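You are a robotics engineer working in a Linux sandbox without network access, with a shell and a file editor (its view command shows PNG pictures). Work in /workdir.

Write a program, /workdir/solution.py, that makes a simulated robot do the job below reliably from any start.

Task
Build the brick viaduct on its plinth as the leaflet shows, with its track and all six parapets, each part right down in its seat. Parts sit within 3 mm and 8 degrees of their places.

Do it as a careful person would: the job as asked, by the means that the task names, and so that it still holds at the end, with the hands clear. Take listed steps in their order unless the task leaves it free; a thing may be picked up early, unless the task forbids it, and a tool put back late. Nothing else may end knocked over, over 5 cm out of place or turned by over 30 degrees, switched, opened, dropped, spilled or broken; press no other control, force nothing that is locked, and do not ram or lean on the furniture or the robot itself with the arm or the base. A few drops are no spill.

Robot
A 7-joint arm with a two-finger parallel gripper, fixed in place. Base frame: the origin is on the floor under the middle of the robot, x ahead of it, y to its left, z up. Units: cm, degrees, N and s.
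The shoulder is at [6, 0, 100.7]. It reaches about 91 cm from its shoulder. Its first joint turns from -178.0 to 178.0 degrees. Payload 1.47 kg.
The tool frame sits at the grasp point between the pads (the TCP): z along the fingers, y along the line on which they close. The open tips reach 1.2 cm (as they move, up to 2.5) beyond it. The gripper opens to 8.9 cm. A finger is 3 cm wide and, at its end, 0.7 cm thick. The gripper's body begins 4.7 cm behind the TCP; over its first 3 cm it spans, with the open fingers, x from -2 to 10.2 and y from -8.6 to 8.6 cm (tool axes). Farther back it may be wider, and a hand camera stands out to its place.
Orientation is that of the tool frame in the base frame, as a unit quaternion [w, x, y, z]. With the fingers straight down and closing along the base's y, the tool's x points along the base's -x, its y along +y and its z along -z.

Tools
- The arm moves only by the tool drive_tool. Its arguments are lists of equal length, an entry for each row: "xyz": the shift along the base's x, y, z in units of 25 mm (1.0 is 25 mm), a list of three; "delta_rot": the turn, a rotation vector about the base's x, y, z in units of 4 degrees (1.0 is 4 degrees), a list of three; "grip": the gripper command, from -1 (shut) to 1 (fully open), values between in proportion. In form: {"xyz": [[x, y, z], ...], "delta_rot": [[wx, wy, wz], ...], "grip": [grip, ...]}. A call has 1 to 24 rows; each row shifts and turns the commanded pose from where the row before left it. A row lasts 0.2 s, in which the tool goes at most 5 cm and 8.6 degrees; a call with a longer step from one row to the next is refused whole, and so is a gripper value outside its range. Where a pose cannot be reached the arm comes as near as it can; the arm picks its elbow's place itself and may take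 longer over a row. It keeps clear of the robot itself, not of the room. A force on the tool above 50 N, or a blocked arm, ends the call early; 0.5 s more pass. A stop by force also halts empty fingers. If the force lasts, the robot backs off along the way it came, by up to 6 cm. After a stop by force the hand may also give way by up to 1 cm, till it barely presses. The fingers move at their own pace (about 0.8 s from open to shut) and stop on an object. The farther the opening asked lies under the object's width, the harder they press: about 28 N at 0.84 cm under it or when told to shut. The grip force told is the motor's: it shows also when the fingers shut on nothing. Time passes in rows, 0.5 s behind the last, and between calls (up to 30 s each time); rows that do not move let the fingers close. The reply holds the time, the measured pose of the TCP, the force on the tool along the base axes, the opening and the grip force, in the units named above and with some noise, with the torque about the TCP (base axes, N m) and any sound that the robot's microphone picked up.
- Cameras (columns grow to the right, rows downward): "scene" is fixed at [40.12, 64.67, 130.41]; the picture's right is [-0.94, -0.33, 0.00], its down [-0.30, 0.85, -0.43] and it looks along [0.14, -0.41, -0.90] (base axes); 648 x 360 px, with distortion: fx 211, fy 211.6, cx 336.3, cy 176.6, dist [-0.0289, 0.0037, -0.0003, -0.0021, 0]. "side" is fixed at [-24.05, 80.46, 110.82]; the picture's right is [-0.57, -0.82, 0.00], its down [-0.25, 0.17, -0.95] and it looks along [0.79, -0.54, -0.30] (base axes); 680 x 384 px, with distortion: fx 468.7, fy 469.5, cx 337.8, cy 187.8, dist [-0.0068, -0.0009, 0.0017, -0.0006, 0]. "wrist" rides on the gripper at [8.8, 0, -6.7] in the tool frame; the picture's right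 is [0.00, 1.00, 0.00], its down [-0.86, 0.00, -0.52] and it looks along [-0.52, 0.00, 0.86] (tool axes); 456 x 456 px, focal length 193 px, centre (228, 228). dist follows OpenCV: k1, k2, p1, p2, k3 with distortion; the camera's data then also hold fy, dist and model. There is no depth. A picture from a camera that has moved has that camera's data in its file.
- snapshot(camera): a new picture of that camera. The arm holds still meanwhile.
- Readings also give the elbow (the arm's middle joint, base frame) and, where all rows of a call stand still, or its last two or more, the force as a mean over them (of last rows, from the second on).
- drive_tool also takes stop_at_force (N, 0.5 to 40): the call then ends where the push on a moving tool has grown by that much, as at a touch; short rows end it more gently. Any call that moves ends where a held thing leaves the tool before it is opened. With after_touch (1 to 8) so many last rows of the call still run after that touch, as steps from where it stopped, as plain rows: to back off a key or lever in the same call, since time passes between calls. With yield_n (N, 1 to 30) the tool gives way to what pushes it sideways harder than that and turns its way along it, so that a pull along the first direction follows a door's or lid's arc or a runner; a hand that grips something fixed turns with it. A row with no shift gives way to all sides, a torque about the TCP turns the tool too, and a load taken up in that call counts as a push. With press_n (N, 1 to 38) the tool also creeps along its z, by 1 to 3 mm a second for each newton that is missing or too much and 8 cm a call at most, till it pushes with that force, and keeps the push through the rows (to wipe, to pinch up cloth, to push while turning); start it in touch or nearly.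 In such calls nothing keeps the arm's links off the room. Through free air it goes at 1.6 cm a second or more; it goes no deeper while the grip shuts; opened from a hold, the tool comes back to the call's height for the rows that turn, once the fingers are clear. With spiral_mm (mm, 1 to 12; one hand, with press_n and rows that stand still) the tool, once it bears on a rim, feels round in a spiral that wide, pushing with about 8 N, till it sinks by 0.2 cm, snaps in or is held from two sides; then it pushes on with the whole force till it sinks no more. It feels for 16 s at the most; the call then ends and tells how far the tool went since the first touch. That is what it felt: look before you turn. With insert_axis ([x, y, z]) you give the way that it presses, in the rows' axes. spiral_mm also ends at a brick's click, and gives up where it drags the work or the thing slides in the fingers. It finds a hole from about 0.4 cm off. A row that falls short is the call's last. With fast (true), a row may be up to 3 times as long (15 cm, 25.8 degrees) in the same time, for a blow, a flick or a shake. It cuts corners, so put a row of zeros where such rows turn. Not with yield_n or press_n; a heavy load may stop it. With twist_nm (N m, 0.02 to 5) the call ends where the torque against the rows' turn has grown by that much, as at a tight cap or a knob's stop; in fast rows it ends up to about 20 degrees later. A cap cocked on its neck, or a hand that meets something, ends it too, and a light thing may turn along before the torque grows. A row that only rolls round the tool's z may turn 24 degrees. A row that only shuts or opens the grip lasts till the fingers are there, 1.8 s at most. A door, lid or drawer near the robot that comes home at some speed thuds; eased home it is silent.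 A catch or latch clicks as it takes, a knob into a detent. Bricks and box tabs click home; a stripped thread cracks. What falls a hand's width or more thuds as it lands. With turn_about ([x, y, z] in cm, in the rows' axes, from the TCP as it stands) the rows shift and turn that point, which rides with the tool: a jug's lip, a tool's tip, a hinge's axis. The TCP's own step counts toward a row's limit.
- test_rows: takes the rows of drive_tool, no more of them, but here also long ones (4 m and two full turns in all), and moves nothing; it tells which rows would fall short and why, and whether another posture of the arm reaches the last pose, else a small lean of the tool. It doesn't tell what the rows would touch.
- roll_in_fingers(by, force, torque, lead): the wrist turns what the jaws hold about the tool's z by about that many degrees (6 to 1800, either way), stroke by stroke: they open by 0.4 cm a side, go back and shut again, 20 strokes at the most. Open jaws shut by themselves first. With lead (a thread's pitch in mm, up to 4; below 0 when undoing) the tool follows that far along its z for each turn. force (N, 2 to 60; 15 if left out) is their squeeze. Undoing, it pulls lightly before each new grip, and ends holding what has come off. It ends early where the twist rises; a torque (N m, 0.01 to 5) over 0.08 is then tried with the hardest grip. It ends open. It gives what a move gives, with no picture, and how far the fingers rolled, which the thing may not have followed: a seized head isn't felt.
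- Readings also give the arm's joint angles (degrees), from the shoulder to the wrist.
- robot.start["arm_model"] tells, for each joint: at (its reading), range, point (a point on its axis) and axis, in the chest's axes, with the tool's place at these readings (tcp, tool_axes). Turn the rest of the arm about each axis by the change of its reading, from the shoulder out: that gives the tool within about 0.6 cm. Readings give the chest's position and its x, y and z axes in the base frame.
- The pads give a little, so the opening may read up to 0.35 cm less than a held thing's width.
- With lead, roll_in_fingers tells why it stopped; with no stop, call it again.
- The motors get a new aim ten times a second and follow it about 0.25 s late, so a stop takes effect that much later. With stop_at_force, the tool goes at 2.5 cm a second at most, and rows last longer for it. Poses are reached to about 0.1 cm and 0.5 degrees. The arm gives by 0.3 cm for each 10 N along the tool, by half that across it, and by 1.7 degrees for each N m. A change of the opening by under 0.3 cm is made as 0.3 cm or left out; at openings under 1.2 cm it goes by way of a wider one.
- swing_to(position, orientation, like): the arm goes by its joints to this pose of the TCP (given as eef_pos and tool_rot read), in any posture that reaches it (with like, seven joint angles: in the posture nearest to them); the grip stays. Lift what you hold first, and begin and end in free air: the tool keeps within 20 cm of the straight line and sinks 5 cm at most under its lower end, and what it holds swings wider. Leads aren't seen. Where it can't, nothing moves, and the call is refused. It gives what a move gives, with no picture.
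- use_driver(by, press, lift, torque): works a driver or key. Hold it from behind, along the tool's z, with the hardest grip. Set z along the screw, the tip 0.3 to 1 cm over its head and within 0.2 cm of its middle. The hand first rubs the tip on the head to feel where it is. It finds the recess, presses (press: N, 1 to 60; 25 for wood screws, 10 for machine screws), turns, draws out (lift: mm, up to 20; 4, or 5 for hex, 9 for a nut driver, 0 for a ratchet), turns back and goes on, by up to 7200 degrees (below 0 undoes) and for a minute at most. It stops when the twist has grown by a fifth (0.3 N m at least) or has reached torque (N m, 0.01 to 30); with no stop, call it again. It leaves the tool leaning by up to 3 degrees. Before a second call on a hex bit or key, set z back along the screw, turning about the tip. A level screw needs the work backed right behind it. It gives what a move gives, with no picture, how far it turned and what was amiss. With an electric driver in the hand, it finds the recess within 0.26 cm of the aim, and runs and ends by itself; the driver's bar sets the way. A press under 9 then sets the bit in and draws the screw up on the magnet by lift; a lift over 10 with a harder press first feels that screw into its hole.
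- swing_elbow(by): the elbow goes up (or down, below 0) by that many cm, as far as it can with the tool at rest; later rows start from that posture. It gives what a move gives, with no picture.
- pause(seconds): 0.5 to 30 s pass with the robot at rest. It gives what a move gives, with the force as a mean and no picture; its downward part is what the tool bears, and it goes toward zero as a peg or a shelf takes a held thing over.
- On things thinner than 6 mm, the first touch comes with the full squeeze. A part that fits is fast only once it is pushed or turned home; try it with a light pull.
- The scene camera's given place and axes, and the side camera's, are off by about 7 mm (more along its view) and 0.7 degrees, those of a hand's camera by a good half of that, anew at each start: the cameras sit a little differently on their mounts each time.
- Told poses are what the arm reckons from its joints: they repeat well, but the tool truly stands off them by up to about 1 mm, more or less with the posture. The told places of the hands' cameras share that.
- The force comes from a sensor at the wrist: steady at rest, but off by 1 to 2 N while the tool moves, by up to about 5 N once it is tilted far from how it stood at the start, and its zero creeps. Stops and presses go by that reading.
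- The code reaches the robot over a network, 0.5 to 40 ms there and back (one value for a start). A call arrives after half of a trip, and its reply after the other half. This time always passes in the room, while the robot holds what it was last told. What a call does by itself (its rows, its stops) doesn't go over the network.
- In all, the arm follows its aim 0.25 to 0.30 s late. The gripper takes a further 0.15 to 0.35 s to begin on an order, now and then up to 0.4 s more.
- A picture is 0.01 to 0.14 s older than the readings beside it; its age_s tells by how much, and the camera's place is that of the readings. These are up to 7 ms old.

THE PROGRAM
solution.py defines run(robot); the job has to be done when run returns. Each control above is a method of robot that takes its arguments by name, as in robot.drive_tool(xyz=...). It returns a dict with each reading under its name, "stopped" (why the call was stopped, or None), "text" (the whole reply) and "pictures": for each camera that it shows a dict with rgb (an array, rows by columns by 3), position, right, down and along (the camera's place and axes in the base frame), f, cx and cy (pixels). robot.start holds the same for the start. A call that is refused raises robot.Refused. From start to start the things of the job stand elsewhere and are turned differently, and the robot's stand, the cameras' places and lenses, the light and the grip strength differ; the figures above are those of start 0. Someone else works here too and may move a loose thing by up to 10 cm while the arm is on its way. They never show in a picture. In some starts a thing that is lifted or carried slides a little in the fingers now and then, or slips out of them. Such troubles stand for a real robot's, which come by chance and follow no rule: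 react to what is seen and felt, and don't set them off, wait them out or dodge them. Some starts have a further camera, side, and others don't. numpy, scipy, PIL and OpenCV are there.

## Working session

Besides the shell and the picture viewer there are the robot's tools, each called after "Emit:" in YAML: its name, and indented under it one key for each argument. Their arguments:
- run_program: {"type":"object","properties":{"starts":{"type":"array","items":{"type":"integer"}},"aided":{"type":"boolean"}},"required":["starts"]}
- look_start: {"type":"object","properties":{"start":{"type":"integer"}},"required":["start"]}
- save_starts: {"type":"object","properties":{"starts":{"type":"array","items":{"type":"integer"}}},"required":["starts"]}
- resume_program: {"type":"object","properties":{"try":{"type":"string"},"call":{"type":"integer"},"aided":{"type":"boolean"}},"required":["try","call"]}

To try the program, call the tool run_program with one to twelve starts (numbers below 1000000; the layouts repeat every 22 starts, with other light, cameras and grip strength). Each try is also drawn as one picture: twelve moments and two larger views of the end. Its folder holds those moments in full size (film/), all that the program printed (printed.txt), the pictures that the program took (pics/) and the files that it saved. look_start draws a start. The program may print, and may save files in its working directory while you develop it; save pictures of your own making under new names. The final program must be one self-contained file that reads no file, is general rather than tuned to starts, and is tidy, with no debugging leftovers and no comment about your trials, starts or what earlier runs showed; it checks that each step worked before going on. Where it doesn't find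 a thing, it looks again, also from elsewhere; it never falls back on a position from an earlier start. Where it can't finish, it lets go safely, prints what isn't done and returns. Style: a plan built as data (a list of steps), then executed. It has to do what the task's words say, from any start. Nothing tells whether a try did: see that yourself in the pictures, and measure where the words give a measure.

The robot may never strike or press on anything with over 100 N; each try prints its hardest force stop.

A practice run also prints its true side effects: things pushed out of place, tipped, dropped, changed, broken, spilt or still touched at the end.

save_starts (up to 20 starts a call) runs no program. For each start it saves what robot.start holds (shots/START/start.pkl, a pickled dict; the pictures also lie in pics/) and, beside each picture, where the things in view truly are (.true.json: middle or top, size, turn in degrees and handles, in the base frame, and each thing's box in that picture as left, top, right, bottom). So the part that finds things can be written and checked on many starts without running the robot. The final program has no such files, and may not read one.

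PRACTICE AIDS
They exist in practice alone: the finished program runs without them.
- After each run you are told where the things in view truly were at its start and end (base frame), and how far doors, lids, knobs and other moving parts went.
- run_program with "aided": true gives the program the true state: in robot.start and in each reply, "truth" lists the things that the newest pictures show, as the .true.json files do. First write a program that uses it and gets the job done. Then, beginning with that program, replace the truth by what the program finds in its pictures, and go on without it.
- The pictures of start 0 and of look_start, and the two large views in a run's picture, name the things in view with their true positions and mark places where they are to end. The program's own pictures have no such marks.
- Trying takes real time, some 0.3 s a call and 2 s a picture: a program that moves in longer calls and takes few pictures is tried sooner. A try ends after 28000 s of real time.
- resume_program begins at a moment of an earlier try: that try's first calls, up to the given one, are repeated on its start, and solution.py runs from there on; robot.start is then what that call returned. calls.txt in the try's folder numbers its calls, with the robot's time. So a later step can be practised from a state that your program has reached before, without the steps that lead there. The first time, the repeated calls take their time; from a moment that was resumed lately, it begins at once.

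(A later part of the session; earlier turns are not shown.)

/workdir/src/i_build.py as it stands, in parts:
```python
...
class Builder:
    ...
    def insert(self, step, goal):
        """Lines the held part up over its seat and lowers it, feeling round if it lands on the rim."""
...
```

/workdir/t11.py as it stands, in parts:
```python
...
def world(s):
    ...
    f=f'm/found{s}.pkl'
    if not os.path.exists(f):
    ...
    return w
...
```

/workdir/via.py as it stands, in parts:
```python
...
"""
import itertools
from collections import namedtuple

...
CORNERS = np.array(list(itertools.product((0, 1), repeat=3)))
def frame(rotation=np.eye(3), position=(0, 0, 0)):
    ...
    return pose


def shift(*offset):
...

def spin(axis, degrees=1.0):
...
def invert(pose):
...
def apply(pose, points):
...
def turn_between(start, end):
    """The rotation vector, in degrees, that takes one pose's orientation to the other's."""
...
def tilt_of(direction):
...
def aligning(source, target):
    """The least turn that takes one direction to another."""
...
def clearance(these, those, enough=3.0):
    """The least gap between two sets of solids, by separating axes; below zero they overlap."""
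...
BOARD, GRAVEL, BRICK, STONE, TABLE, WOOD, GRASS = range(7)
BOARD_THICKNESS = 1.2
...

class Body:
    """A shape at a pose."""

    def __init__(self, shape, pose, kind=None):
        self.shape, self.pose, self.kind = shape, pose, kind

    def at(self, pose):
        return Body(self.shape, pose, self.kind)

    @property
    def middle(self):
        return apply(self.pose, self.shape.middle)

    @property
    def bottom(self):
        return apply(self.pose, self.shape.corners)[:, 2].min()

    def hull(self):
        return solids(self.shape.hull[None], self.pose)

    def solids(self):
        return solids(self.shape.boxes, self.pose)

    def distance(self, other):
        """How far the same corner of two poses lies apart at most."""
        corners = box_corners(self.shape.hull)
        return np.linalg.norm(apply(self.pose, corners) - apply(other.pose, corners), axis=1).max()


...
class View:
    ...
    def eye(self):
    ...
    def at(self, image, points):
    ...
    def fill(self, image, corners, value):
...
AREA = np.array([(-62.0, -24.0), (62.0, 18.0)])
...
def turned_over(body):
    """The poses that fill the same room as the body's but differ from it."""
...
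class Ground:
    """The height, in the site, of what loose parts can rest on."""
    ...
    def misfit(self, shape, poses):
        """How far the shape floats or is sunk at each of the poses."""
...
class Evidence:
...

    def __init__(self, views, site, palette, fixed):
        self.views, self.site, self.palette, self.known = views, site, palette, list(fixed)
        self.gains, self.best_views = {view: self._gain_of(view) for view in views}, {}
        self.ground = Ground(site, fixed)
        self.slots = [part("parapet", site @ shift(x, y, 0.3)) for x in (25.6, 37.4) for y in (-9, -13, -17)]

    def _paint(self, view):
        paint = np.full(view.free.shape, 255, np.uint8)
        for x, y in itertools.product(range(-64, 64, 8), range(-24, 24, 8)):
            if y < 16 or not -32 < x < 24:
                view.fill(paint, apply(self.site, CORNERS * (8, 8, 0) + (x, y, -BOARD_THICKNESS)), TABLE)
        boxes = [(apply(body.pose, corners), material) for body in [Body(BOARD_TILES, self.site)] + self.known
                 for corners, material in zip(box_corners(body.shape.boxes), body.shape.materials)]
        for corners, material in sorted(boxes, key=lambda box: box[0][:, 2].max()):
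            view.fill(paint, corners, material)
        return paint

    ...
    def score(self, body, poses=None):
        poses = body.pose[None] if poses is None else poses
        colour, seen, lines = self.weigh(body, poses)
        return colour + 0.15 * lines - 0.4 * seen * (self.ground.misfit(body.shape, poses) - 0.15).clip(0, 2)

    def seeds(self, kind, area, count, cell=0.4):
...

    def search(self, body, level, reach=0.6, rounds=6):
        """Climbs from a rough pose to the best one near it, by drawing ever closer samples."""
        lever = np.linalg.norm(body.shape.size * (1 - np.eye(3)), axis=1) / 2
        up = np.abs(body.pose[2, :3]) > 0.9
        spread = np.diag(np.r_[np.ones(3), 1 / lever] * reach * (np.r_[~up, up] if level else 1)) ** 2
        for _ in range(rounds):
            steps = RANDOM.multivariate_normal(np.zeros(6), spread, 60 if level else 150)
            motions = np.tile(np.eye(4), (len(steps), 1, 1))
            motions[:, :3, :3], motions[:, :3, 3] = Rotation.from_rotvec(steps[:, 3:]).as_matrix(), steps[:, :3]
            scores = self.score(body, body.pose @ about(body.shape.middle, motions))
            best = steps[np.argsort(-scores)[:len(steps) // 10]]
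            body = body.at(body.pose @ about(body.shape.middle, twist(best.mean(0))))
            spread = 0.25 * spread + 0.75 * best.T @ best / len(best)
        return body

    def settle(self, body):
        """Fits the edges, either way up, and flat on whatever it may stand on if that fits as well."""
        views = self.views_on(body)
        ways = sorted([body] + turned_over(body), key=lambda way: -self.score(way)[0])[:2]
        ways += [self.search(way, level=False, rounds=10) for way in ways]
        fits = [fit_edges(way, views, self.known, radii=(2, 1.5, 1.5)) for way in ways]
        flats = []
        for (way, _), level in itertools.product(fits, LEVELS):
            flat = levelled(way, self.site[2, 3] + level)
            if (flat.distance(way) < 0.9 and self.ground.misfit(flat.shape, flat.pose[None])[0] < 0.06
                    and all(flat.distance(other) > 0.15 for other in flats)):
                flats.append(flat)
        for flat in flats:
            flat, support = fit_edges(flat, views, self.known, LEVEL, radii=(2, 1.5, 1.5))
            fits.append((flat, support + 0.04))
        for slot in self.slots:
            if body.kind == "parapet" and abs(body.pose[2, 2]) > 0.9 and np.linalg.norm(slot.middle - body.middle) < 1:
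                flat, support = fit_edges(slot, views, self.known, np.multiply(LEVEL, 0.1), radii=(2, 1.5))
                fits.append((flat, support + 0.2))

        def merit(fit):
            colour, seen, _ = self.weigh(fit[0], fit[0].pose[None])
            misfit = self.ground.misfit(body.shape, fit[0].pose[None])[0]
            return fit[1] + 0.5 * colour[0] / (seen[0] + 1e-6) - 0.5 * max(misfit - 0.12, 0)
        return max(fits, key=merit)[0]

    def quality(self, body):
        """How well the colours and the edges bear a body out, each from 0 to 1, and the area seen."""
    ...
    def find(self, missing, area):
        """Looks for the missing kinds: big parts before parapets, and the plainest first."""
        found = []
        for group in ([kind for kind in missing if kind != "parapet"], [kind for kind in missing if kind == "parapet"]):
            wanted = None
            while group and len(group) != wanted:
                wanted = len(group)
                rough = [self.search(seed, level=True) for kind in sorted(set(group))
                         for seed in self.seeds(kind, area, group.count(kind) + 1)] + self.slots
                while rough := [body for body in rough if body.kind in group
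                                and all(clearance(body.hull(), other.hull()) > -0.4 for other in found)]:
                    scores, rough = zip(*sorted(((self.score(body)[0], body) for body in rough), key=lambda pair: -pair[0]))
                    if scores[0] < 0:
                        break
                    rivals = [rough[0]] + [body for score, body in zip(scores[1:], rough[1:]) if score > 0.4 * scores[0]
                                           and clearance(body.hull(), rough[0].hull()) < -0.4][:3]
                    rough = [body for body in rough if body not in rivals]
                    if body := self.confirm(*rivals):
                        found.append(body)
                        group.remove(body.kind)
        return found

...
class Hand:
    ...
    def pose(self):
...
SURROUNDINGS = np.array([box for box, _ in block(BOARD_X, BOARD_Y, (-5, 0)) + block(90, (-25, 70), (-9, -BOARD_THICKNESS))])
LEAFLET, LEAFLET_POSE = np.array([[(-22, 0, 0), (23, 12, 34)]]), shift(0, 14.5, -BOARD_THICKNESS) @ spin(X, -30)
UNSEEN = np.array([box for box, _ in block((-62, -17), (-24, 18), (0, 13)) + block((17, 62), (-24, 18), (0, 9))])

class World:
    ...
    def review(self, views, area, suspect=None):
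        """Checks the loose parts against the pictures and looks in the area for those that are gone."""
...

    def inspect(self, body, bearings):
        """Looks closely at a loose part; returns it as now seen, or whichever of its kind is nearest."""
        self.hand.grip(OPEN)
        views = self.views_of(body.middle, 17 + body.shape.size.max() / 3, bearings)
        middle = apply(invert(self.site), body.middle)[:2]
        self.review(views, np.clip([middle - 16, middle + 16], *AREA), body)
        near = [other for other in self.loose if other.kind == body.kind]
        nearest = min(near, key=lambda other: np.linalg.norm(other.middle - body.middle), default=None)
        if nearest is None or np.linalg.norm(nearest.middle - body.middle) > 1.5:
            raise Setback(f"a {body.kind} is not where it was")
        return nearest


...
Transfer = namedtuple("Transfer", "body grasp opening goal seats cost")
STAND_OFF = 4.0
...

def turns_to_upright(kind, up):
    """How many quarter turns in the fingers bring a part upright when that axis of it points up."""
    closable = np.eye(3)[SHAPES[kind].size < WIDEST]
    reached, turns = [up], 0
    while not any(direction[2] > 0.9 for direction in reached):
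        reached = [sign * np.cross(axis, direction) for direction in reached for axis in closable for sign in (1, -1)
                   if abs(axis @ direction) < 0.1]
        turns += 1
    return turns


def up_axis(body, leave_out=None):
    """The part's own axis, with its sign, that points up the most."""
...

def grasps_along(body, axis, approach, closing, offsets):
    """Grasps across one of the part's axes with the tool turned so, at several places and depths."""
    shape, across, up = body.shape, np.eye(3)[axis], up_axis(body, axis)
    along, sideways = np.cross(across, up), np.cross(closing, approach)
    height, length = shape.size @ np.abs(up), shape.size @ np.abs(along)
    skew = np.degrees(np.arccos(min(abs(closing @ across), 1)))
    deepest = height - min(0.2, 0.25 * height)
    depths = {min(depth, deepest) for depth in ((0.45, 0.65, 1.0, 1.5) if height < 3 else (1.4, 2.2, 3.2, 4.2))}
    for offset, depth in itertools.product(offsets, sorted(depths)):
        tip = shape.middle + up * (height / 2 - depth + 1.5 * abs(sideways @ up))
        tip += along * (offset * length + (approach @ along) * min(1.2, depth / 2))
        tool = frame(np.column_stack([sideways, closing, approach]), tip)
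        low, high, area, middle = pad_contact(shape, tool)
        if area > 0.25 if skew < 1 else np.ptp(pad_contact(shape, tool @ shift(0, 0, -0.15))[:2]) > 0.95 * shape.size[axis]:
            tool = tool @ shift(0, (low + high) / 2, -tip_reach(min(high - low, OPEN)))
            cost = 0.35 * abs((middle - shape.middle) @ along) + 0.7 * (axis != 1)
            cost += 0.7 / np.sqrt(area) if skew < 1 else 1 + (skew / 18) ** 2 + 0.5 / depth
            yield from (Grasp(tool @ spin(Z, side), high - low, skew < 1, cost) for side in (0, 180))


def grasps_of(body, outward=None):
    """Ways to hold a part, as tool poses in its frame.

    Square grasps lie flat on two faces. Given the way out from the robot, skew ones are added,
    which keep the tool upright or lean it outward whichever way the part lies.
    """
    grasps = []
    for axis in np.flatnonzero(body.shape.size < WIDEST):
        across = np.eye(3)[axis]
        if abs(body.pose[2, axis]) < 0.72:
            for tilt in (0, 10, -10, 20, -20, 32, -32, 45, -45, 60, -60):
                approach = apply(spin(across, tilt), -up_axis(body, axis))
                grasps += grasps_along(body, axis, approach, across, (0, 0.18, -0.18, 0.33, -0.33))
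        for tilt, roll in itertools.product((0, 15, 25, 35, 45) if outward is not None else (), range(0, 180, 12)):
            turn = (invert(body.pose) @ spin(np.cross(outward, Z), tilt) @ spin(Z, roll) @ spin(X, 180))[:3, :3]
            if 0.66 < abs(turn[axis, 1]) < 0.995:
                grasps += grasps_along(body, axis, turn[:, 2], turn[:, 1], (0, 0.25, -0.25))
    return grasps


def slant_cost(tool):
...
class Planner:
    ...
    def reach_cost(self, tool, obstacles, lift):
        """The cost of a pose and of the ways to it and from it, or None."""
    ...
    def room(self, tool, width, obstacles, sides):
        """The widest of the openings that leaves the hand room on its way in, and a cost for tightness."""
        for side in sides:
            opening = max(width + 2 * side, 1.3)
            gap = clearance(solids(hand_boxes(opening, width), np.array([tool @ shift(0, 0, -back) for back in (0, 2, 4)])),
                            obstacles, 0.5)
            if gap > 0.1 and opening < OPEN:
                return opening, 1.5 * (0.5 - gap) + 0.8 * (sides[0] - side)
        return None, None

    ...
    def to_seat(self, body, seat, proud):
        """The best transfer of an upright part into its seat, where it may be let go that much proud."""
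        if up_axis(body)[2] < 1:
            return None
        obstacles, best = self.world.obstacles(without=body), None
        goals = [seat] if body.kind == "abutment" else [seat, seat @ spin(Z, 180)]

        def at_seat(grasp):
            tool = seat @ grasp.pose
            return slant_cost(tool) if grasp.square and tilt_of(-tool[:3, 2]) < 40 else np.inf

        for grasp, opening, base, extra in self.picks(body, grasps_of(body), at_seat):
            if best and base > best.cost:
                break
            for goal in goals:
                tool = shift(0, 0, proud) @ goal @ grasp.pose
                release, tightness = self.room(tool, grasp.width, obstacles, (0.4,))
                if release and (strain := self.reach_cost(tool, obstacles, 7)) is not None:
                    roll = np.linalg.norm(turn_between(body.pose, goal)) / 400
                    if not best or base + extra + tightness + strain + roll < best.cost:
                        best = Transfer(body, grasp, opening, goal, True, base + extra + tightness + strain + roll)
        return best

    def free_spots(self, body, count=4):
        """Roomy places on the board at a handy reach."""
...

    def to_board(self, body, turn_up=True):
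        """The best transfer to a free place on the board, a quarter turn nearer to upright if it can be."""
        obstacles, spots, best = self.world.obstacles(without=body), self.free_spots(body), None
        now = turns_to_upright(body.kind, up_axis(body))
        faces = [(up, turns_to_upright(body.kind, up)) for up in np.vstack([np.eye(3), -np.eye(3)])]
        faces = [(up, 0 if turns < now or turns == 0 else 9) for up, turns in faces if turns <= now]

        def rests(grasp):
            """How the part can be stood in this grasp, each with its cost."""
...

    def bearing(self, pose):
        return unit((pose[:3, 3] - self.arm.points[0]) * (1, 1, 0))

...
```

```bash
cd /workdir; python - <<'E'
p='/workdir/src/h_plan.py'; s=open(p).read()
s=s.replace('''def grasps_along(body, axis, approach, closing, offsets):
    """Grasps across one of the part's axes with the tool turned so, at several places and depths."""
    shape, across, up = body.shape, np.eye(3)[axis], up_axis(body, axis)
''','''def grasps_along(shape, axis, up, approach, closing, offsets):
    """Grasps across one axis, over the face that looks along up, at several places and depths."""
    across = np.eye(3)[axis]
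''')
s=s.replace('''        if abs(body.pose[2, axis]) < 0.72:
            for tilt in (0, 10, -10, 20, -20, 32, -32, 45, -45, 60, -60):
                approach = apply(spin(across, tilt), -up_axis(body, axis))
                grasps += grasps_along(body, axis, approach, across, (0, 0.18, -0.18, 0.33, -0.33))
''','''        for quarter, tilt in itertools.product(range(0, 360, 90), (0, 10, -10, 20, -20, 32, -32, 44, -44)):
            up = apply(spin(across, quarter), np.roll(across, 1)).round()
            approach = apply(spin(across, tilt), -up)
            if abs(body.pose[2, axis]) < 0.72 and body.pose[2, :3] @ approach < -0.3:
                grasps += grasps_along(body.shape, axis, up, approach, across, (0, 0.18, -0.18, 0.33, -0.33))
''')
s=s.replace("grasps += grasps_along(body, axis, turn[:, 2], turn[:, 1], (0, 0.25, -0.25))","grasps += grasps_along(body.shape, axis, up_axis(body, axis), turn[:, 2], turn[:, 1], (0, 0.25, -0.25))")
s=s.replace("((0.45, 0.65, 1.0, 1.5) if height < 3","((0.45, 0.65, 0.85, 1.1, 1.5) if height < 3")
s=s.replace('''        if up_axis(body)[2] < 1:
            return None
''','').replace("The best transfer of an upright part into","The best transfer of a part into")
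s=s.replace("np.array([tool @ shift(0, 0, -back) for back in (0, 2, 4)])),\n                            obstacles, 0.5)","way), obstacles, 0.5)")
s=s.replace('''        for side in sides:
            opening = max''','''        way = [tool @ shift(0, 0, -back) for back in (0, STAND_OFF / 2, STAND_OFF)]
        way = np.array(way + [shift(0, 0, rise) @ pose for pose in (way[0], way[-1]) for rise in (3, 7)])
        for side in sides:
            opening = max''')
a=s.index("    def to_board("); b=s.index("    def bearing(")
s=s[:a]+'''    def rests(self, body, grasp):
        """The ways to stand a part held so, cheapest first; one that is not nearer to upright is dear."""
        now = turns_to_upright(body.kind, up_axis(body))
        ways = [(9 * (now > 0) + 1.5, frame(body.pose[:3, :3]))]
        for up in np.vstack([np.eye(3), -np.eye(3)]):
            if turns_to_upright(body.kind, up) < max(now, 1) and up @ grasp.pose[:3, 2] < -0.25:
                ways.append((0, aligning(up, Z)))
        return sorted(((cost + 0.6 * slant_cost(turn @ grasp.pose), turn) for cost, turn in ways), key=lambda way: way[0])

    def place_for(self, body, grasp, spots=None, limit=np.inf):
        """The cost and the pose of the best place on the board for a part held so, or None."""
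        obstacles, best = self.world.obstacles(without=body), None
        for (base, turn), (rank, spot), yaw in itertools.product(
                self.rests(body, grasp), enumerate(spots or self.free_spots(body)), range(0, 360, 45)):
            if base + 0.3 * rank > (best[0] if best else limit):
                continue
            stood = body.at(spot @ spin(Z, yaw) @ turn @ shift(-body.shape.middle))
            stood = stood.at(shift(0, 0, spot[2, 3] - stood.bottom) @ stood.pose)
            tool = stood.pose @ grasp.pose
            release, tightness = self.room(tool, grasp.width, obstacles, (0.6,))
            if not release or clearance(stood.hull(), obstacles[len(SURROUNDINGS):]) < 1.5:
                continue
            if (strain := self.reach_cost(tool, obstacles, 4)) is not None:
                cost = base + 0.3 * rank + tightness + strain + 0.5 * abs(self.bearing(tool) @ tool[:3, 1])
                if cost < (best[0] if best else limit):
                    best = cost, stood.pose
        return best

    def to_board(self, body):
        """The best transfer to a free place on the board."""
        spots, best = self.free_spots(body), None
        picks = self.picks(body, grasps_of(body, self.bearing(body.pose)), lambda grasp: self.rests(body, grasp)[0][0])
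        for grasp, opening, base, extra in itertools.islice(picks, 30):
            if best and base > best.cost - 0.5:
                break
            taking = base + extra - self.rests(body, grasp)[0][0]
            if place := self.place_for(body, grasp, spots, best.cost - taking if best else np.inf):
                best = Transfer(body, grasp, opening, place[1], False, taking + place[0])
        return best

    def easiest(self, kind, seat, proud):
        """The loose part of that kind to take next."""
        def effort(body):
            direct = self.to_seat(body, seat, proud)
            return direct.cost if direct else 20 + np.linalg.norm(body.middle - self.arm.points[0])
        return min((body for body in self.world.loose if body.kind == kind), key=effort)

'''+s[b:]
s=s.replace('''def turns_to_upright(kind, up):''','''def turns_to_upright(kind, up):
    return _turns_to_upright(kind, tuple(up))


@functools.cache
def _turns_to_upright(kind, up):''').replace("reached, turns = [up], 0","reached, turns = [np.array(up)], 0")
open(p,'w').write(s)

p='/workdir/src/a_geom.py'; s=open(p).read()
s=s.replace("import itertools\n","import functools\nimport itertools\n")
open(p,'w').write(s)

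p='/workdir/src/g_world.py'; s=open(p).read()
l=s[s.index("LEAFLET, LEAFLET_POSE"):s.index("UNSEEN =")]
s=s.replace(l,"")
s=s.replace('''        middle = apply(invert(self.site), body.middle)[:2]
        self.review(views, np.clip([middle - 16, middle + 16], *AREA), body)
''','''        self.review(views, self.area_round(body), body)
''')
s=s.replace('''    def inspect(''','''    def area_round(self, body):
        middle = apply(invert(self.site), body.middle)[:2]
        return np.clip([middle - 16, middle + 16], *AREA)

    def inspect(''')
open(p,'w').write(s)
p='/workdir/src/b_kit.py'; s=open(p).read()
s=s.replace("\n\n\nclass Body:","\n"+l+"\n\nclass Body:")
open(p,'w').write(s)

p='/workdir/src/e_find.py'; s=open(p).read()
s=s.replace('''            if y < 16 or not -32 < x < 24:
                view.fill(paint, apply(self.site, CORNERS * (8, 8, 0) + (x, y, -BOARD_THICKNESS)), TABLE)
''','''            view.fill(paint, apply(self.site, CORNERS * (8, 8, 0) + (x, y, -BOARD_THICKNESS)), TABLE)
        for x, z in itertools.product(range(-24, 24, 8), range(-2, 30, 4)):
            view.fill(paint, apply(self.site @ LEAFLET_POSE, CORNERS * (8, 0, 4) + (x, 0, z)), 255)
''')
s=s.replace("def __init__(self, views, site, palette, fixed):","def __init__(self, views, site, palette, fixed, grounded=True):")
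s=s.replace("self.ground = Ground(site, fixed)","self.ground = Ground(site, fixed) if grounded else None")
s=s.replace('''        return colour + 0.15 * lines - 0.4 * seen * (self.ground.misfit(body.shape, poses) - 0.15).clip(0, 2)
''','''        misfit = (self.ground.misfit(body.shape, poses) - 0.15).clip(0, 2) if self.ground else 0
        return colour + 0.15 * lines - 0.4 * seen * misfit
''')
s=s.replace('''    def search(self, body, level, reach=0.6, rounds=6):
        """Climbs from a rough pose to the best one near it, by drawing ever closer samples."""''','''    def search(self, body, pivot=None, reach=0.6, rounds=6):
        """Climbs to the best pose near a rough one; with a pivot, only across and about that axis."""''')
s=s.replace('''        up = np.abs(body.pose[2, :3]) > 0.9
''','''        axis = np.arange(3) == pivot
''').replace("(np.r_[~up, up] if level else 1)","(np.r_[~axis, axis] if axis.any() else 1)").replace("60 if level else 150","60 if axis.any() else 150")
s=s.replace("self.search(way, level=False, rounds=10)","self.search(way, rounds=10)").replace("self.search(seed, level=True)","self.search(seed, np.abs(seed.pose[2, :3]).argmax())")
s=s.replace("- 0.5 * max(misfit - 0.12, 0)","- 0.5 * max(misfit - 0.12, 0) + 0.08 * fit[0].pose[2, 2]")
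s=s.replace('''        ways = sorted([body] + turned_over(body), key=lambda way: -self.score(way)[0])[:2]
''','''        ways = sorted([body] + turned_over(body), key=lambda way: -self.score(way)[0] * (1 + 0.05 * way.pose[2, 2]))[:2]
''')
open(p,'w').write(s)
E
sh mk.sh
cat > devrun.py <<'E'
"""dev wrapper: records calls, prints diagnostics"""
import sys,os,pickle,time,traceback,shutil
import numpy as np
KN={'viaduct abutment':'abutment','viaduct pier':'pier','viaduct arch':'arch','deck slab':'deck','viaduct track':'track','parapet wall':'parapet'}
class Rec:
    def __init__(s,r): s.r=r; s.start=r.start; s.Refused=r.Refused; s.log=[]; s.truth=[]; s.t=0; s.n=0
    def __getattr__(s,name):
        def call(**k):
            s.n+=1
            try: out=getattr(s.r,name)(**k)
            except s.r.Refused as e: s.log.append((name,k,str(e))); s.note('REFUSED',name,str(e)[:150]); raise
            s.t=out.get('t',s.t)
            if out.get('stopped') and 'as was asked' not in out['stopped']: s.note('STOP',out['stopped'][:150])
            if name=='snapshot': s.truth=out.get('truth') or []
            s.log.append((name,k,out)); return out
        return call
    def note(s,*a):
        with open('diag.txt','a') as f: print('%4d %4.0f'%(s.n,s.t),*a,file=f)
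def hook(via,rec):
    B={}; init=via.Builder.__init__
    def ini(self,robot): init(self,robot); B['b']=self
    via.Builder.__init__=ini
    r=lambda a,n=2:np.round(a,n).tolist()
    def loc(b):
        w=B['b'].world; l=via.invert(w.site)@b.pose
        return '%s(%.2f,%.2f,%.2f y%.0f t%.0f)'%(b.kind[:3],*via.apply(l,b.shape.middle),np.degrees(np.arctan2(l[1,0],l[0,0])),via.tilt_of(l[:3,2]))
    def err(b):
        c=[t for t in rec.truth if KN.get(t['name'])==b.kind]
        if not c: return ''
        t=min(c,key=lambda t:np.linalg.norm(t['centre']-b.middle)); d=(b.middle-t['centre'])@B['b'].world.site[:3,:3]
        return 'err%s tilt%s'%(r(d),t['tilt']) if np.linalg.norm(d)<3 else ''
    def dbg(what,*a):
        if not isinstance(what,str): rec.note('   confirm',loc(a[0]),r(what.quality(a[0])),err(a[0])); return
        if what=='hold':
            d=via.apply(a[1].pose,a[1].shape.middle)-via.apply(a[0].pose,a[0].shape.middle); rec.note('  hold',r(d),r(via.turn_between(a[0].pose,a[1].pose),1),r(a[2]),err(a[1].at(B['b'].hand.pose@a[1].pose)))
        elif what=='sight': rec.note('  sight',r(a[1].middle-a[0].middle),r(a[2]),err(a[1]))
        elif what=='insert': rec.note('  insert',a[1],'gap',r(a[2]),a[3],'seat',r((via.invert(B['b'].world.site@a[0].place)@a[4])[:2,3]),'F',B['b'].hand.reading['wrist_force'],'w',B['b'].hand.reading['width'])
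        elif what=='judge': rec.note('  judge',loc(a[1]),r(a[2]),r(a[3]),err(a[1]))
        elif what=='plan':
            t=a[2]; rec.note('PLAN',a[0].name,loc(a[1]),t and '%s cost %.1f w%.1f o%.1f t%.0f>%.0f sq%d'%('seat' if t.seats else loc(a[1].at(t.goal)),t.cost,t.grasp.width,t.opening,via.tilt_of(-(a[1].pose@t.grasp.pose)[:3,2]),via.tilt_of(-(t.goal@t.grasp.pose)[:3,2]),t.grasp.square))
        else: rec.note(what,*[loc(x) if hasattr(x,'kind') and hasattr(x,'pose') else x for x in a])
    via.DEBUG=dbg
    via.print=lambda *a:(print(*a),rec.note('!!',*a))
    return B
def run(robot,main=None):
    shutil.copy('/workdir/via.py','via_used.py'); sys.path.insert(0,os.getcwd()); import via_used as via
    rec=Rec(robot); B=hook(via,rec); t0=time.time()
    try: (main(via,rec) if main else via.run(rec))
    except Exception: print(traceback.format_exc()[-900:]); rec.note(traceback.format_exc())
    finally:
        import cv2
        for _,_,o in rec.log:
            for p in (o.get('pictures') or {}).values() if isinstance(o,dict) else (): p['rgb']=cv2.imencode('.png',p['rgb'])[1]
        pickle.dump((robot.start,rec.log),open('rec.pkl','wb'))
        print('calls',rec.n,'sim',round(rec.t),'real',round(time.time()-t0),'cpu',round(time.process_time()))
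E
cat > solution.py <<'E'
import sys; sys.path.insert(0,'/workdir')
from devrun import run
E
(python t11.py 4,12 > o1.txt 2>&1 & (rm m/found9.pkl; python -m cProfile -o prof t11.py 9) > o2.txt 2>&1; wait); cat o1.txt o2.txt; python -c "
import pstats; pstats.Stats('prof').sort_stats('cumtime').print_stats(28)" | tail -32 | cut -c1-130
```

```text
4 89 s dec(-44,-13) FAIL | tra(-9,-16) [4.3 w2.5 o4.3 t19>69]>(-33,-2) [12.5 w2.5 o4.3 t32>31]>(-33,-2) [12.5 w2.5 o4.3 t31>31]>(-33,-2) [12.5 w2.5 o4.3 t31>31]>(-33,-2) | tra(8,-16) [4.3 w2.5 o4.3 t20>69]>(-33,-2) [12.5 w2.5 o4.3 t32>31]>(-33,-2) [12.5 w2.5 o4.3 t31>31]>(-33,-2) [12.5 w2.5 o4.3 t31>31]>(-33,-2) | par(46,-18) [13.1 w1.7 o3.5 t0>0]>(-33,-2) [6.1 w1.7 o3.5 t20>69]>(-33,-2) [5.9 w0.6 o2.4 t58>31] | par(37,-11) FAIL
12 54 s tra(-9,-16) [4.3 w2.5 o4.3 t19>69]>(-33,1) [12.5 w2.5 o4.3 t32>31]>(-33,1) [11.7 w2.5 o4.3 t19>19]>(-33,1) [11.7 w2.5 o4.3 t19>19]>(-33,1) | tra(9,-16) [4.3 w2.5 o4.3 t20>69]>(-33,1) [12.5 w2.5 o4.3 t32>31]>(-33,1) [11.7 w2.5 o4.3 t19>19]>(-33,1) [11.7 w2.5 o4.3 t19>19]>(-33,1) | par(45,-5) FAIL
found 18 39
9 60 s arc(43,6) [3.2 w4.0 o5.8 t22>31] | par(45,-4) [3.6 w0.8 o2.0 t14>14 rough]>(-33,-2)

   ncalls  tottime  percall  cumtime  percall filename:lineno(function)
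    381/1    0.007    0.000  100.022  100.022 {built-in method builtins.exec}
        1    0.002    0.002  100.022  100.022 t11.py:1(<module>)
       43    0.004    0.000   59.715    1.389 /workdir/via.py:1360(choose)
      815    0.173    0.000   46.929    0.058 /workdir/via.py:1257(picks)
        1    0.003    0.003   39.651   39.651 t11.py:5(world)
        1    0.000    0.000   39.225   39.225 /workdir/via.py:1115(review)
        1    0.009    0.009   38.935   38.935 /workdir/via.py:791(find)
       43    0.029    0.001   34.686    0.807 /workdir/via.py:1273(to_seat)
     5707    0.029    0.000   32.690    0.006 /workdir/via.py:1238(reach_cost)
    10111    2.980    0.000   31.717    0.003 /workdir/via.py:842(solve)
       18    0.000    0.000   28.251    1.570 /workdir/via.py:781(confirm)
77238/76097    0.018    0.000   27.951    0.000 {built-in method builtins.max}
       41    0.006    0.000   27.813    0.678 /workdir/via.py:749(settle)
        6    0.001    0.000   25.025    4.171 /workdir/via.py:1338(to_board)
     1671    0.024    0.000   24.941    0.015 /workdir/via.py:695(score)
     1964   15.527    0.008   24.782    0.013 /workdir/via.py:678(weigh)
      131    0.284    0.002   24.162    0.184 /workdir/via.py:734(search)
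     8164    0.193    0.000   17.507    0.002 /workdir/via.py:1246(room)
   114942    5.444    0.000   16.981    0.000 /workdir/via.py:832(forward)
    25146    4.972    0.000   15.941    0.001 /workdir/via.py:100(clearance)
   873465    1.880    0.000   10.181    0.000 /workdir/via.py:34(spin)
   728863    9.965    0.000    9.965    0.000 {method 'reduce' of 'numpy.ufunc' objects}
    16764    0.730    0.000    8.746    0.001 /workdir/via.py:403(edges_of)
   291517    0.156    0.000    8.513    0.000 {method 'max' of 'numpy.ndarray' objects}
      293    0.163    0.001    7.711    0.026 /workdir/via.py:457(fit_edges)
     5810    0.008    0.000    7.207    0.001 /workdir/via.py:467(<genexpr>)
     4980    0.092    0.000    7.199    0.001 /workdir/via.py:436(edge_equations)
```

```bash
cd /workdir; ls; wc -l src/*.py; cat devrun.py; cat solution.py; cat mk.sh
```

```text
__pycache__
big.py
cal.pkl
col.pkl
dev.py
devrun.py
kin.py
lay.py
m
m1.py
m2.py
m3.py
meas.py
mk.sh
mont.py
n
o1.txt
o2.txt
pics
prof
runs
shots
solution.py
src
start0
t1.py
t10.py
t11.py
t2.py
t3.py
t4.py
t5.py
t6.py
t7.py
t8.py
t9.py
tr.py
v
via.py
  118 src/a_geom.py
  159 src/b_kit.py
   32 src/c_hand.py
  242 src/d_view.py
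  263 src/e_find.py
  207 src/f_arm.py
  122 src/g_world.py
  225 src/h_plan.py
  229 src/i_build.py
 1597 total
"""dev wrapper: records calls, prints diagnostics"""
import sys,os,pickle,time,traceback,shutil
import numpy as np
KN={'viaduct abutment':'abutment','viaduct pier':'pier','viaduct arch':'arch','deck slab':'deck','viaduct track':'track','parapet wall':'parapet'}
class Rec:
    def __init__(s,r): s.r=r; s.start=r.start; s.Refused=r.Refused; s.log=[]; s.truth=[]; s.t=0; s.n=0
    def __getattr__(s,name):
        def call(**k):
            s.n+=1
            try: out=getattr(s.r,name)(**k)
            except s.r.Refused as e: s.log.append((name,k,str(e))); s.note('REFUSED',name,str(e)[:150]); raise
            s.t=out.get('t',s.t)
            if out.get('stopped') and 'as was asked' not in out['stopped']: s.note('STOP',out['stopped'][:150])
            if name=='snapshot': s.truth=out.get('truth') or []
            s.log.append((name,k,out)); return out
        return call
    def note(s,*a):
        with open('diag.txt','a') as f: print('%4d %4.0f'%(s.n,s.t),*a,file=f)
def hook(via,rec):
    B={}; init=via.Builder.__init__
    def ini(self,robot): init(self,robot); B['b']=self
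    via.Builder.__init__=ini
    r=lambda a,n=2:np.round(a,n).tolist()
    def loc(b):
        w=B['b'].world; l=via.invert(w.site)@b.pose
        return '%s(%.2f,%.2f,%.2f y%.0f t%.0f)'%(b.kind[:3],*via.apply(l,b.shape.middle),np.degrees(np.arctan2(l[1,0],l[0,0])),via.tilt_of(l[:3,2]))
    def err(b):
        c=[t for t in rec.truth if KN.get(t['name'])==b.kind]
        if not c: return ''
        t=min(c,key=lambda t:np.linalg.norm(t['centre']-b.middle)); d=(b.middle-t['centre'])@B['b'].world.site[:3,:3]
        return 'err%s tilt%s'%(r(d),t['tilt']) if np.linalg.norm(d)<3 else ''
    def dbg(what,*a):
        if not isinstance(what,str): rec.note('   confirm',loc(a[0]),r(what.quality(a[0])),err(a[0])); return
        if what=='hold':
            d=via.apply(a[1].pose,a[1].shape.middle)-via.apply(a[0].pose,a[0].shape.middle); rec.note('  hold',r(d),r(via.turn_between(a[0].pose,a[1].pose),1),r(a[2]),err(a[1].at(B['b'].hand.pose@a[1].pose)))
        elif what=='sight': rec.note('  sight',r(a[1].middle-a[0].middle),r(a[2]),err(a[1]))
        elif what=='insert': rec.note('  insert',a[1],'gap',r(a[2]),a[3],'seat',r((via.invert(B['b'].world.site@a[0].place)@a[4])[:2,3]),'F',B['b'].hand.reading['wrist_force'],'w',B['b'].hand.reading['width'])
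        elif what=='judge': rec.note('  judge',loc(a[1]),r(a[2]),r(a[3]),err(a[1]))
        elif what=='plan':
            t=a[2]; rec.note('PLAN',a[0].name,loc(a[1]),t and '%s cost %.1f w%.1f o%.1f t%.0f>%.0f sq%d'%('seat' if t.seats else loc(a[1].at(t.goal)),t.cost,t.grasp.width,t.opening,via.tilt_of(-(a[1].pose@t.grasp.pose)[:3,2]),via.tilt_of(-(t.goal@t.grasp.pose)[:3,2]),t.grasp.square))
        else: rec.note(what,*[loc(x) if hasattr(x,'kind') and hasattr(x,'pose') else x for x in a])
    via.DEBUG=dbg
    via.print=lambda *a:(print(*a),rec.note('!!',*a))
    return B
def run(robot,main=None):
    shutil.copy('/workdir/via.py','via_used.py'); sys.path.insert(0,os.getcwd()); import via_used as via
    rec=Rec(robot); B=hook(via,rec); t0=time.time()
    try: (main(via,rec) if main else via.run(rec))
    except Exception: print(traceback.format_exc()[-900:]); rec.note(traceback.format_exc())
    finally:
        import cv2
        for _,_,o in rec.log:
            for p in (o.get('pictures') or {}).values() if isinstance(o,dict) else (): p['rgb']=cv2.imencode('.png',p['rgb'])[1]
        pickle.dump((robot.start,rec.log),open('rec.pkl','wb'))
        print('calls',rec.n,'sim',round(rec.t),'real',round(time.time()-t0),'cpu',round(time.process_time()))
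import sys; sys.path.insert(0,'/workdir')
from devrun import run
cat /workdir/src/[a-z]_*.py > /workdir/via.py
```

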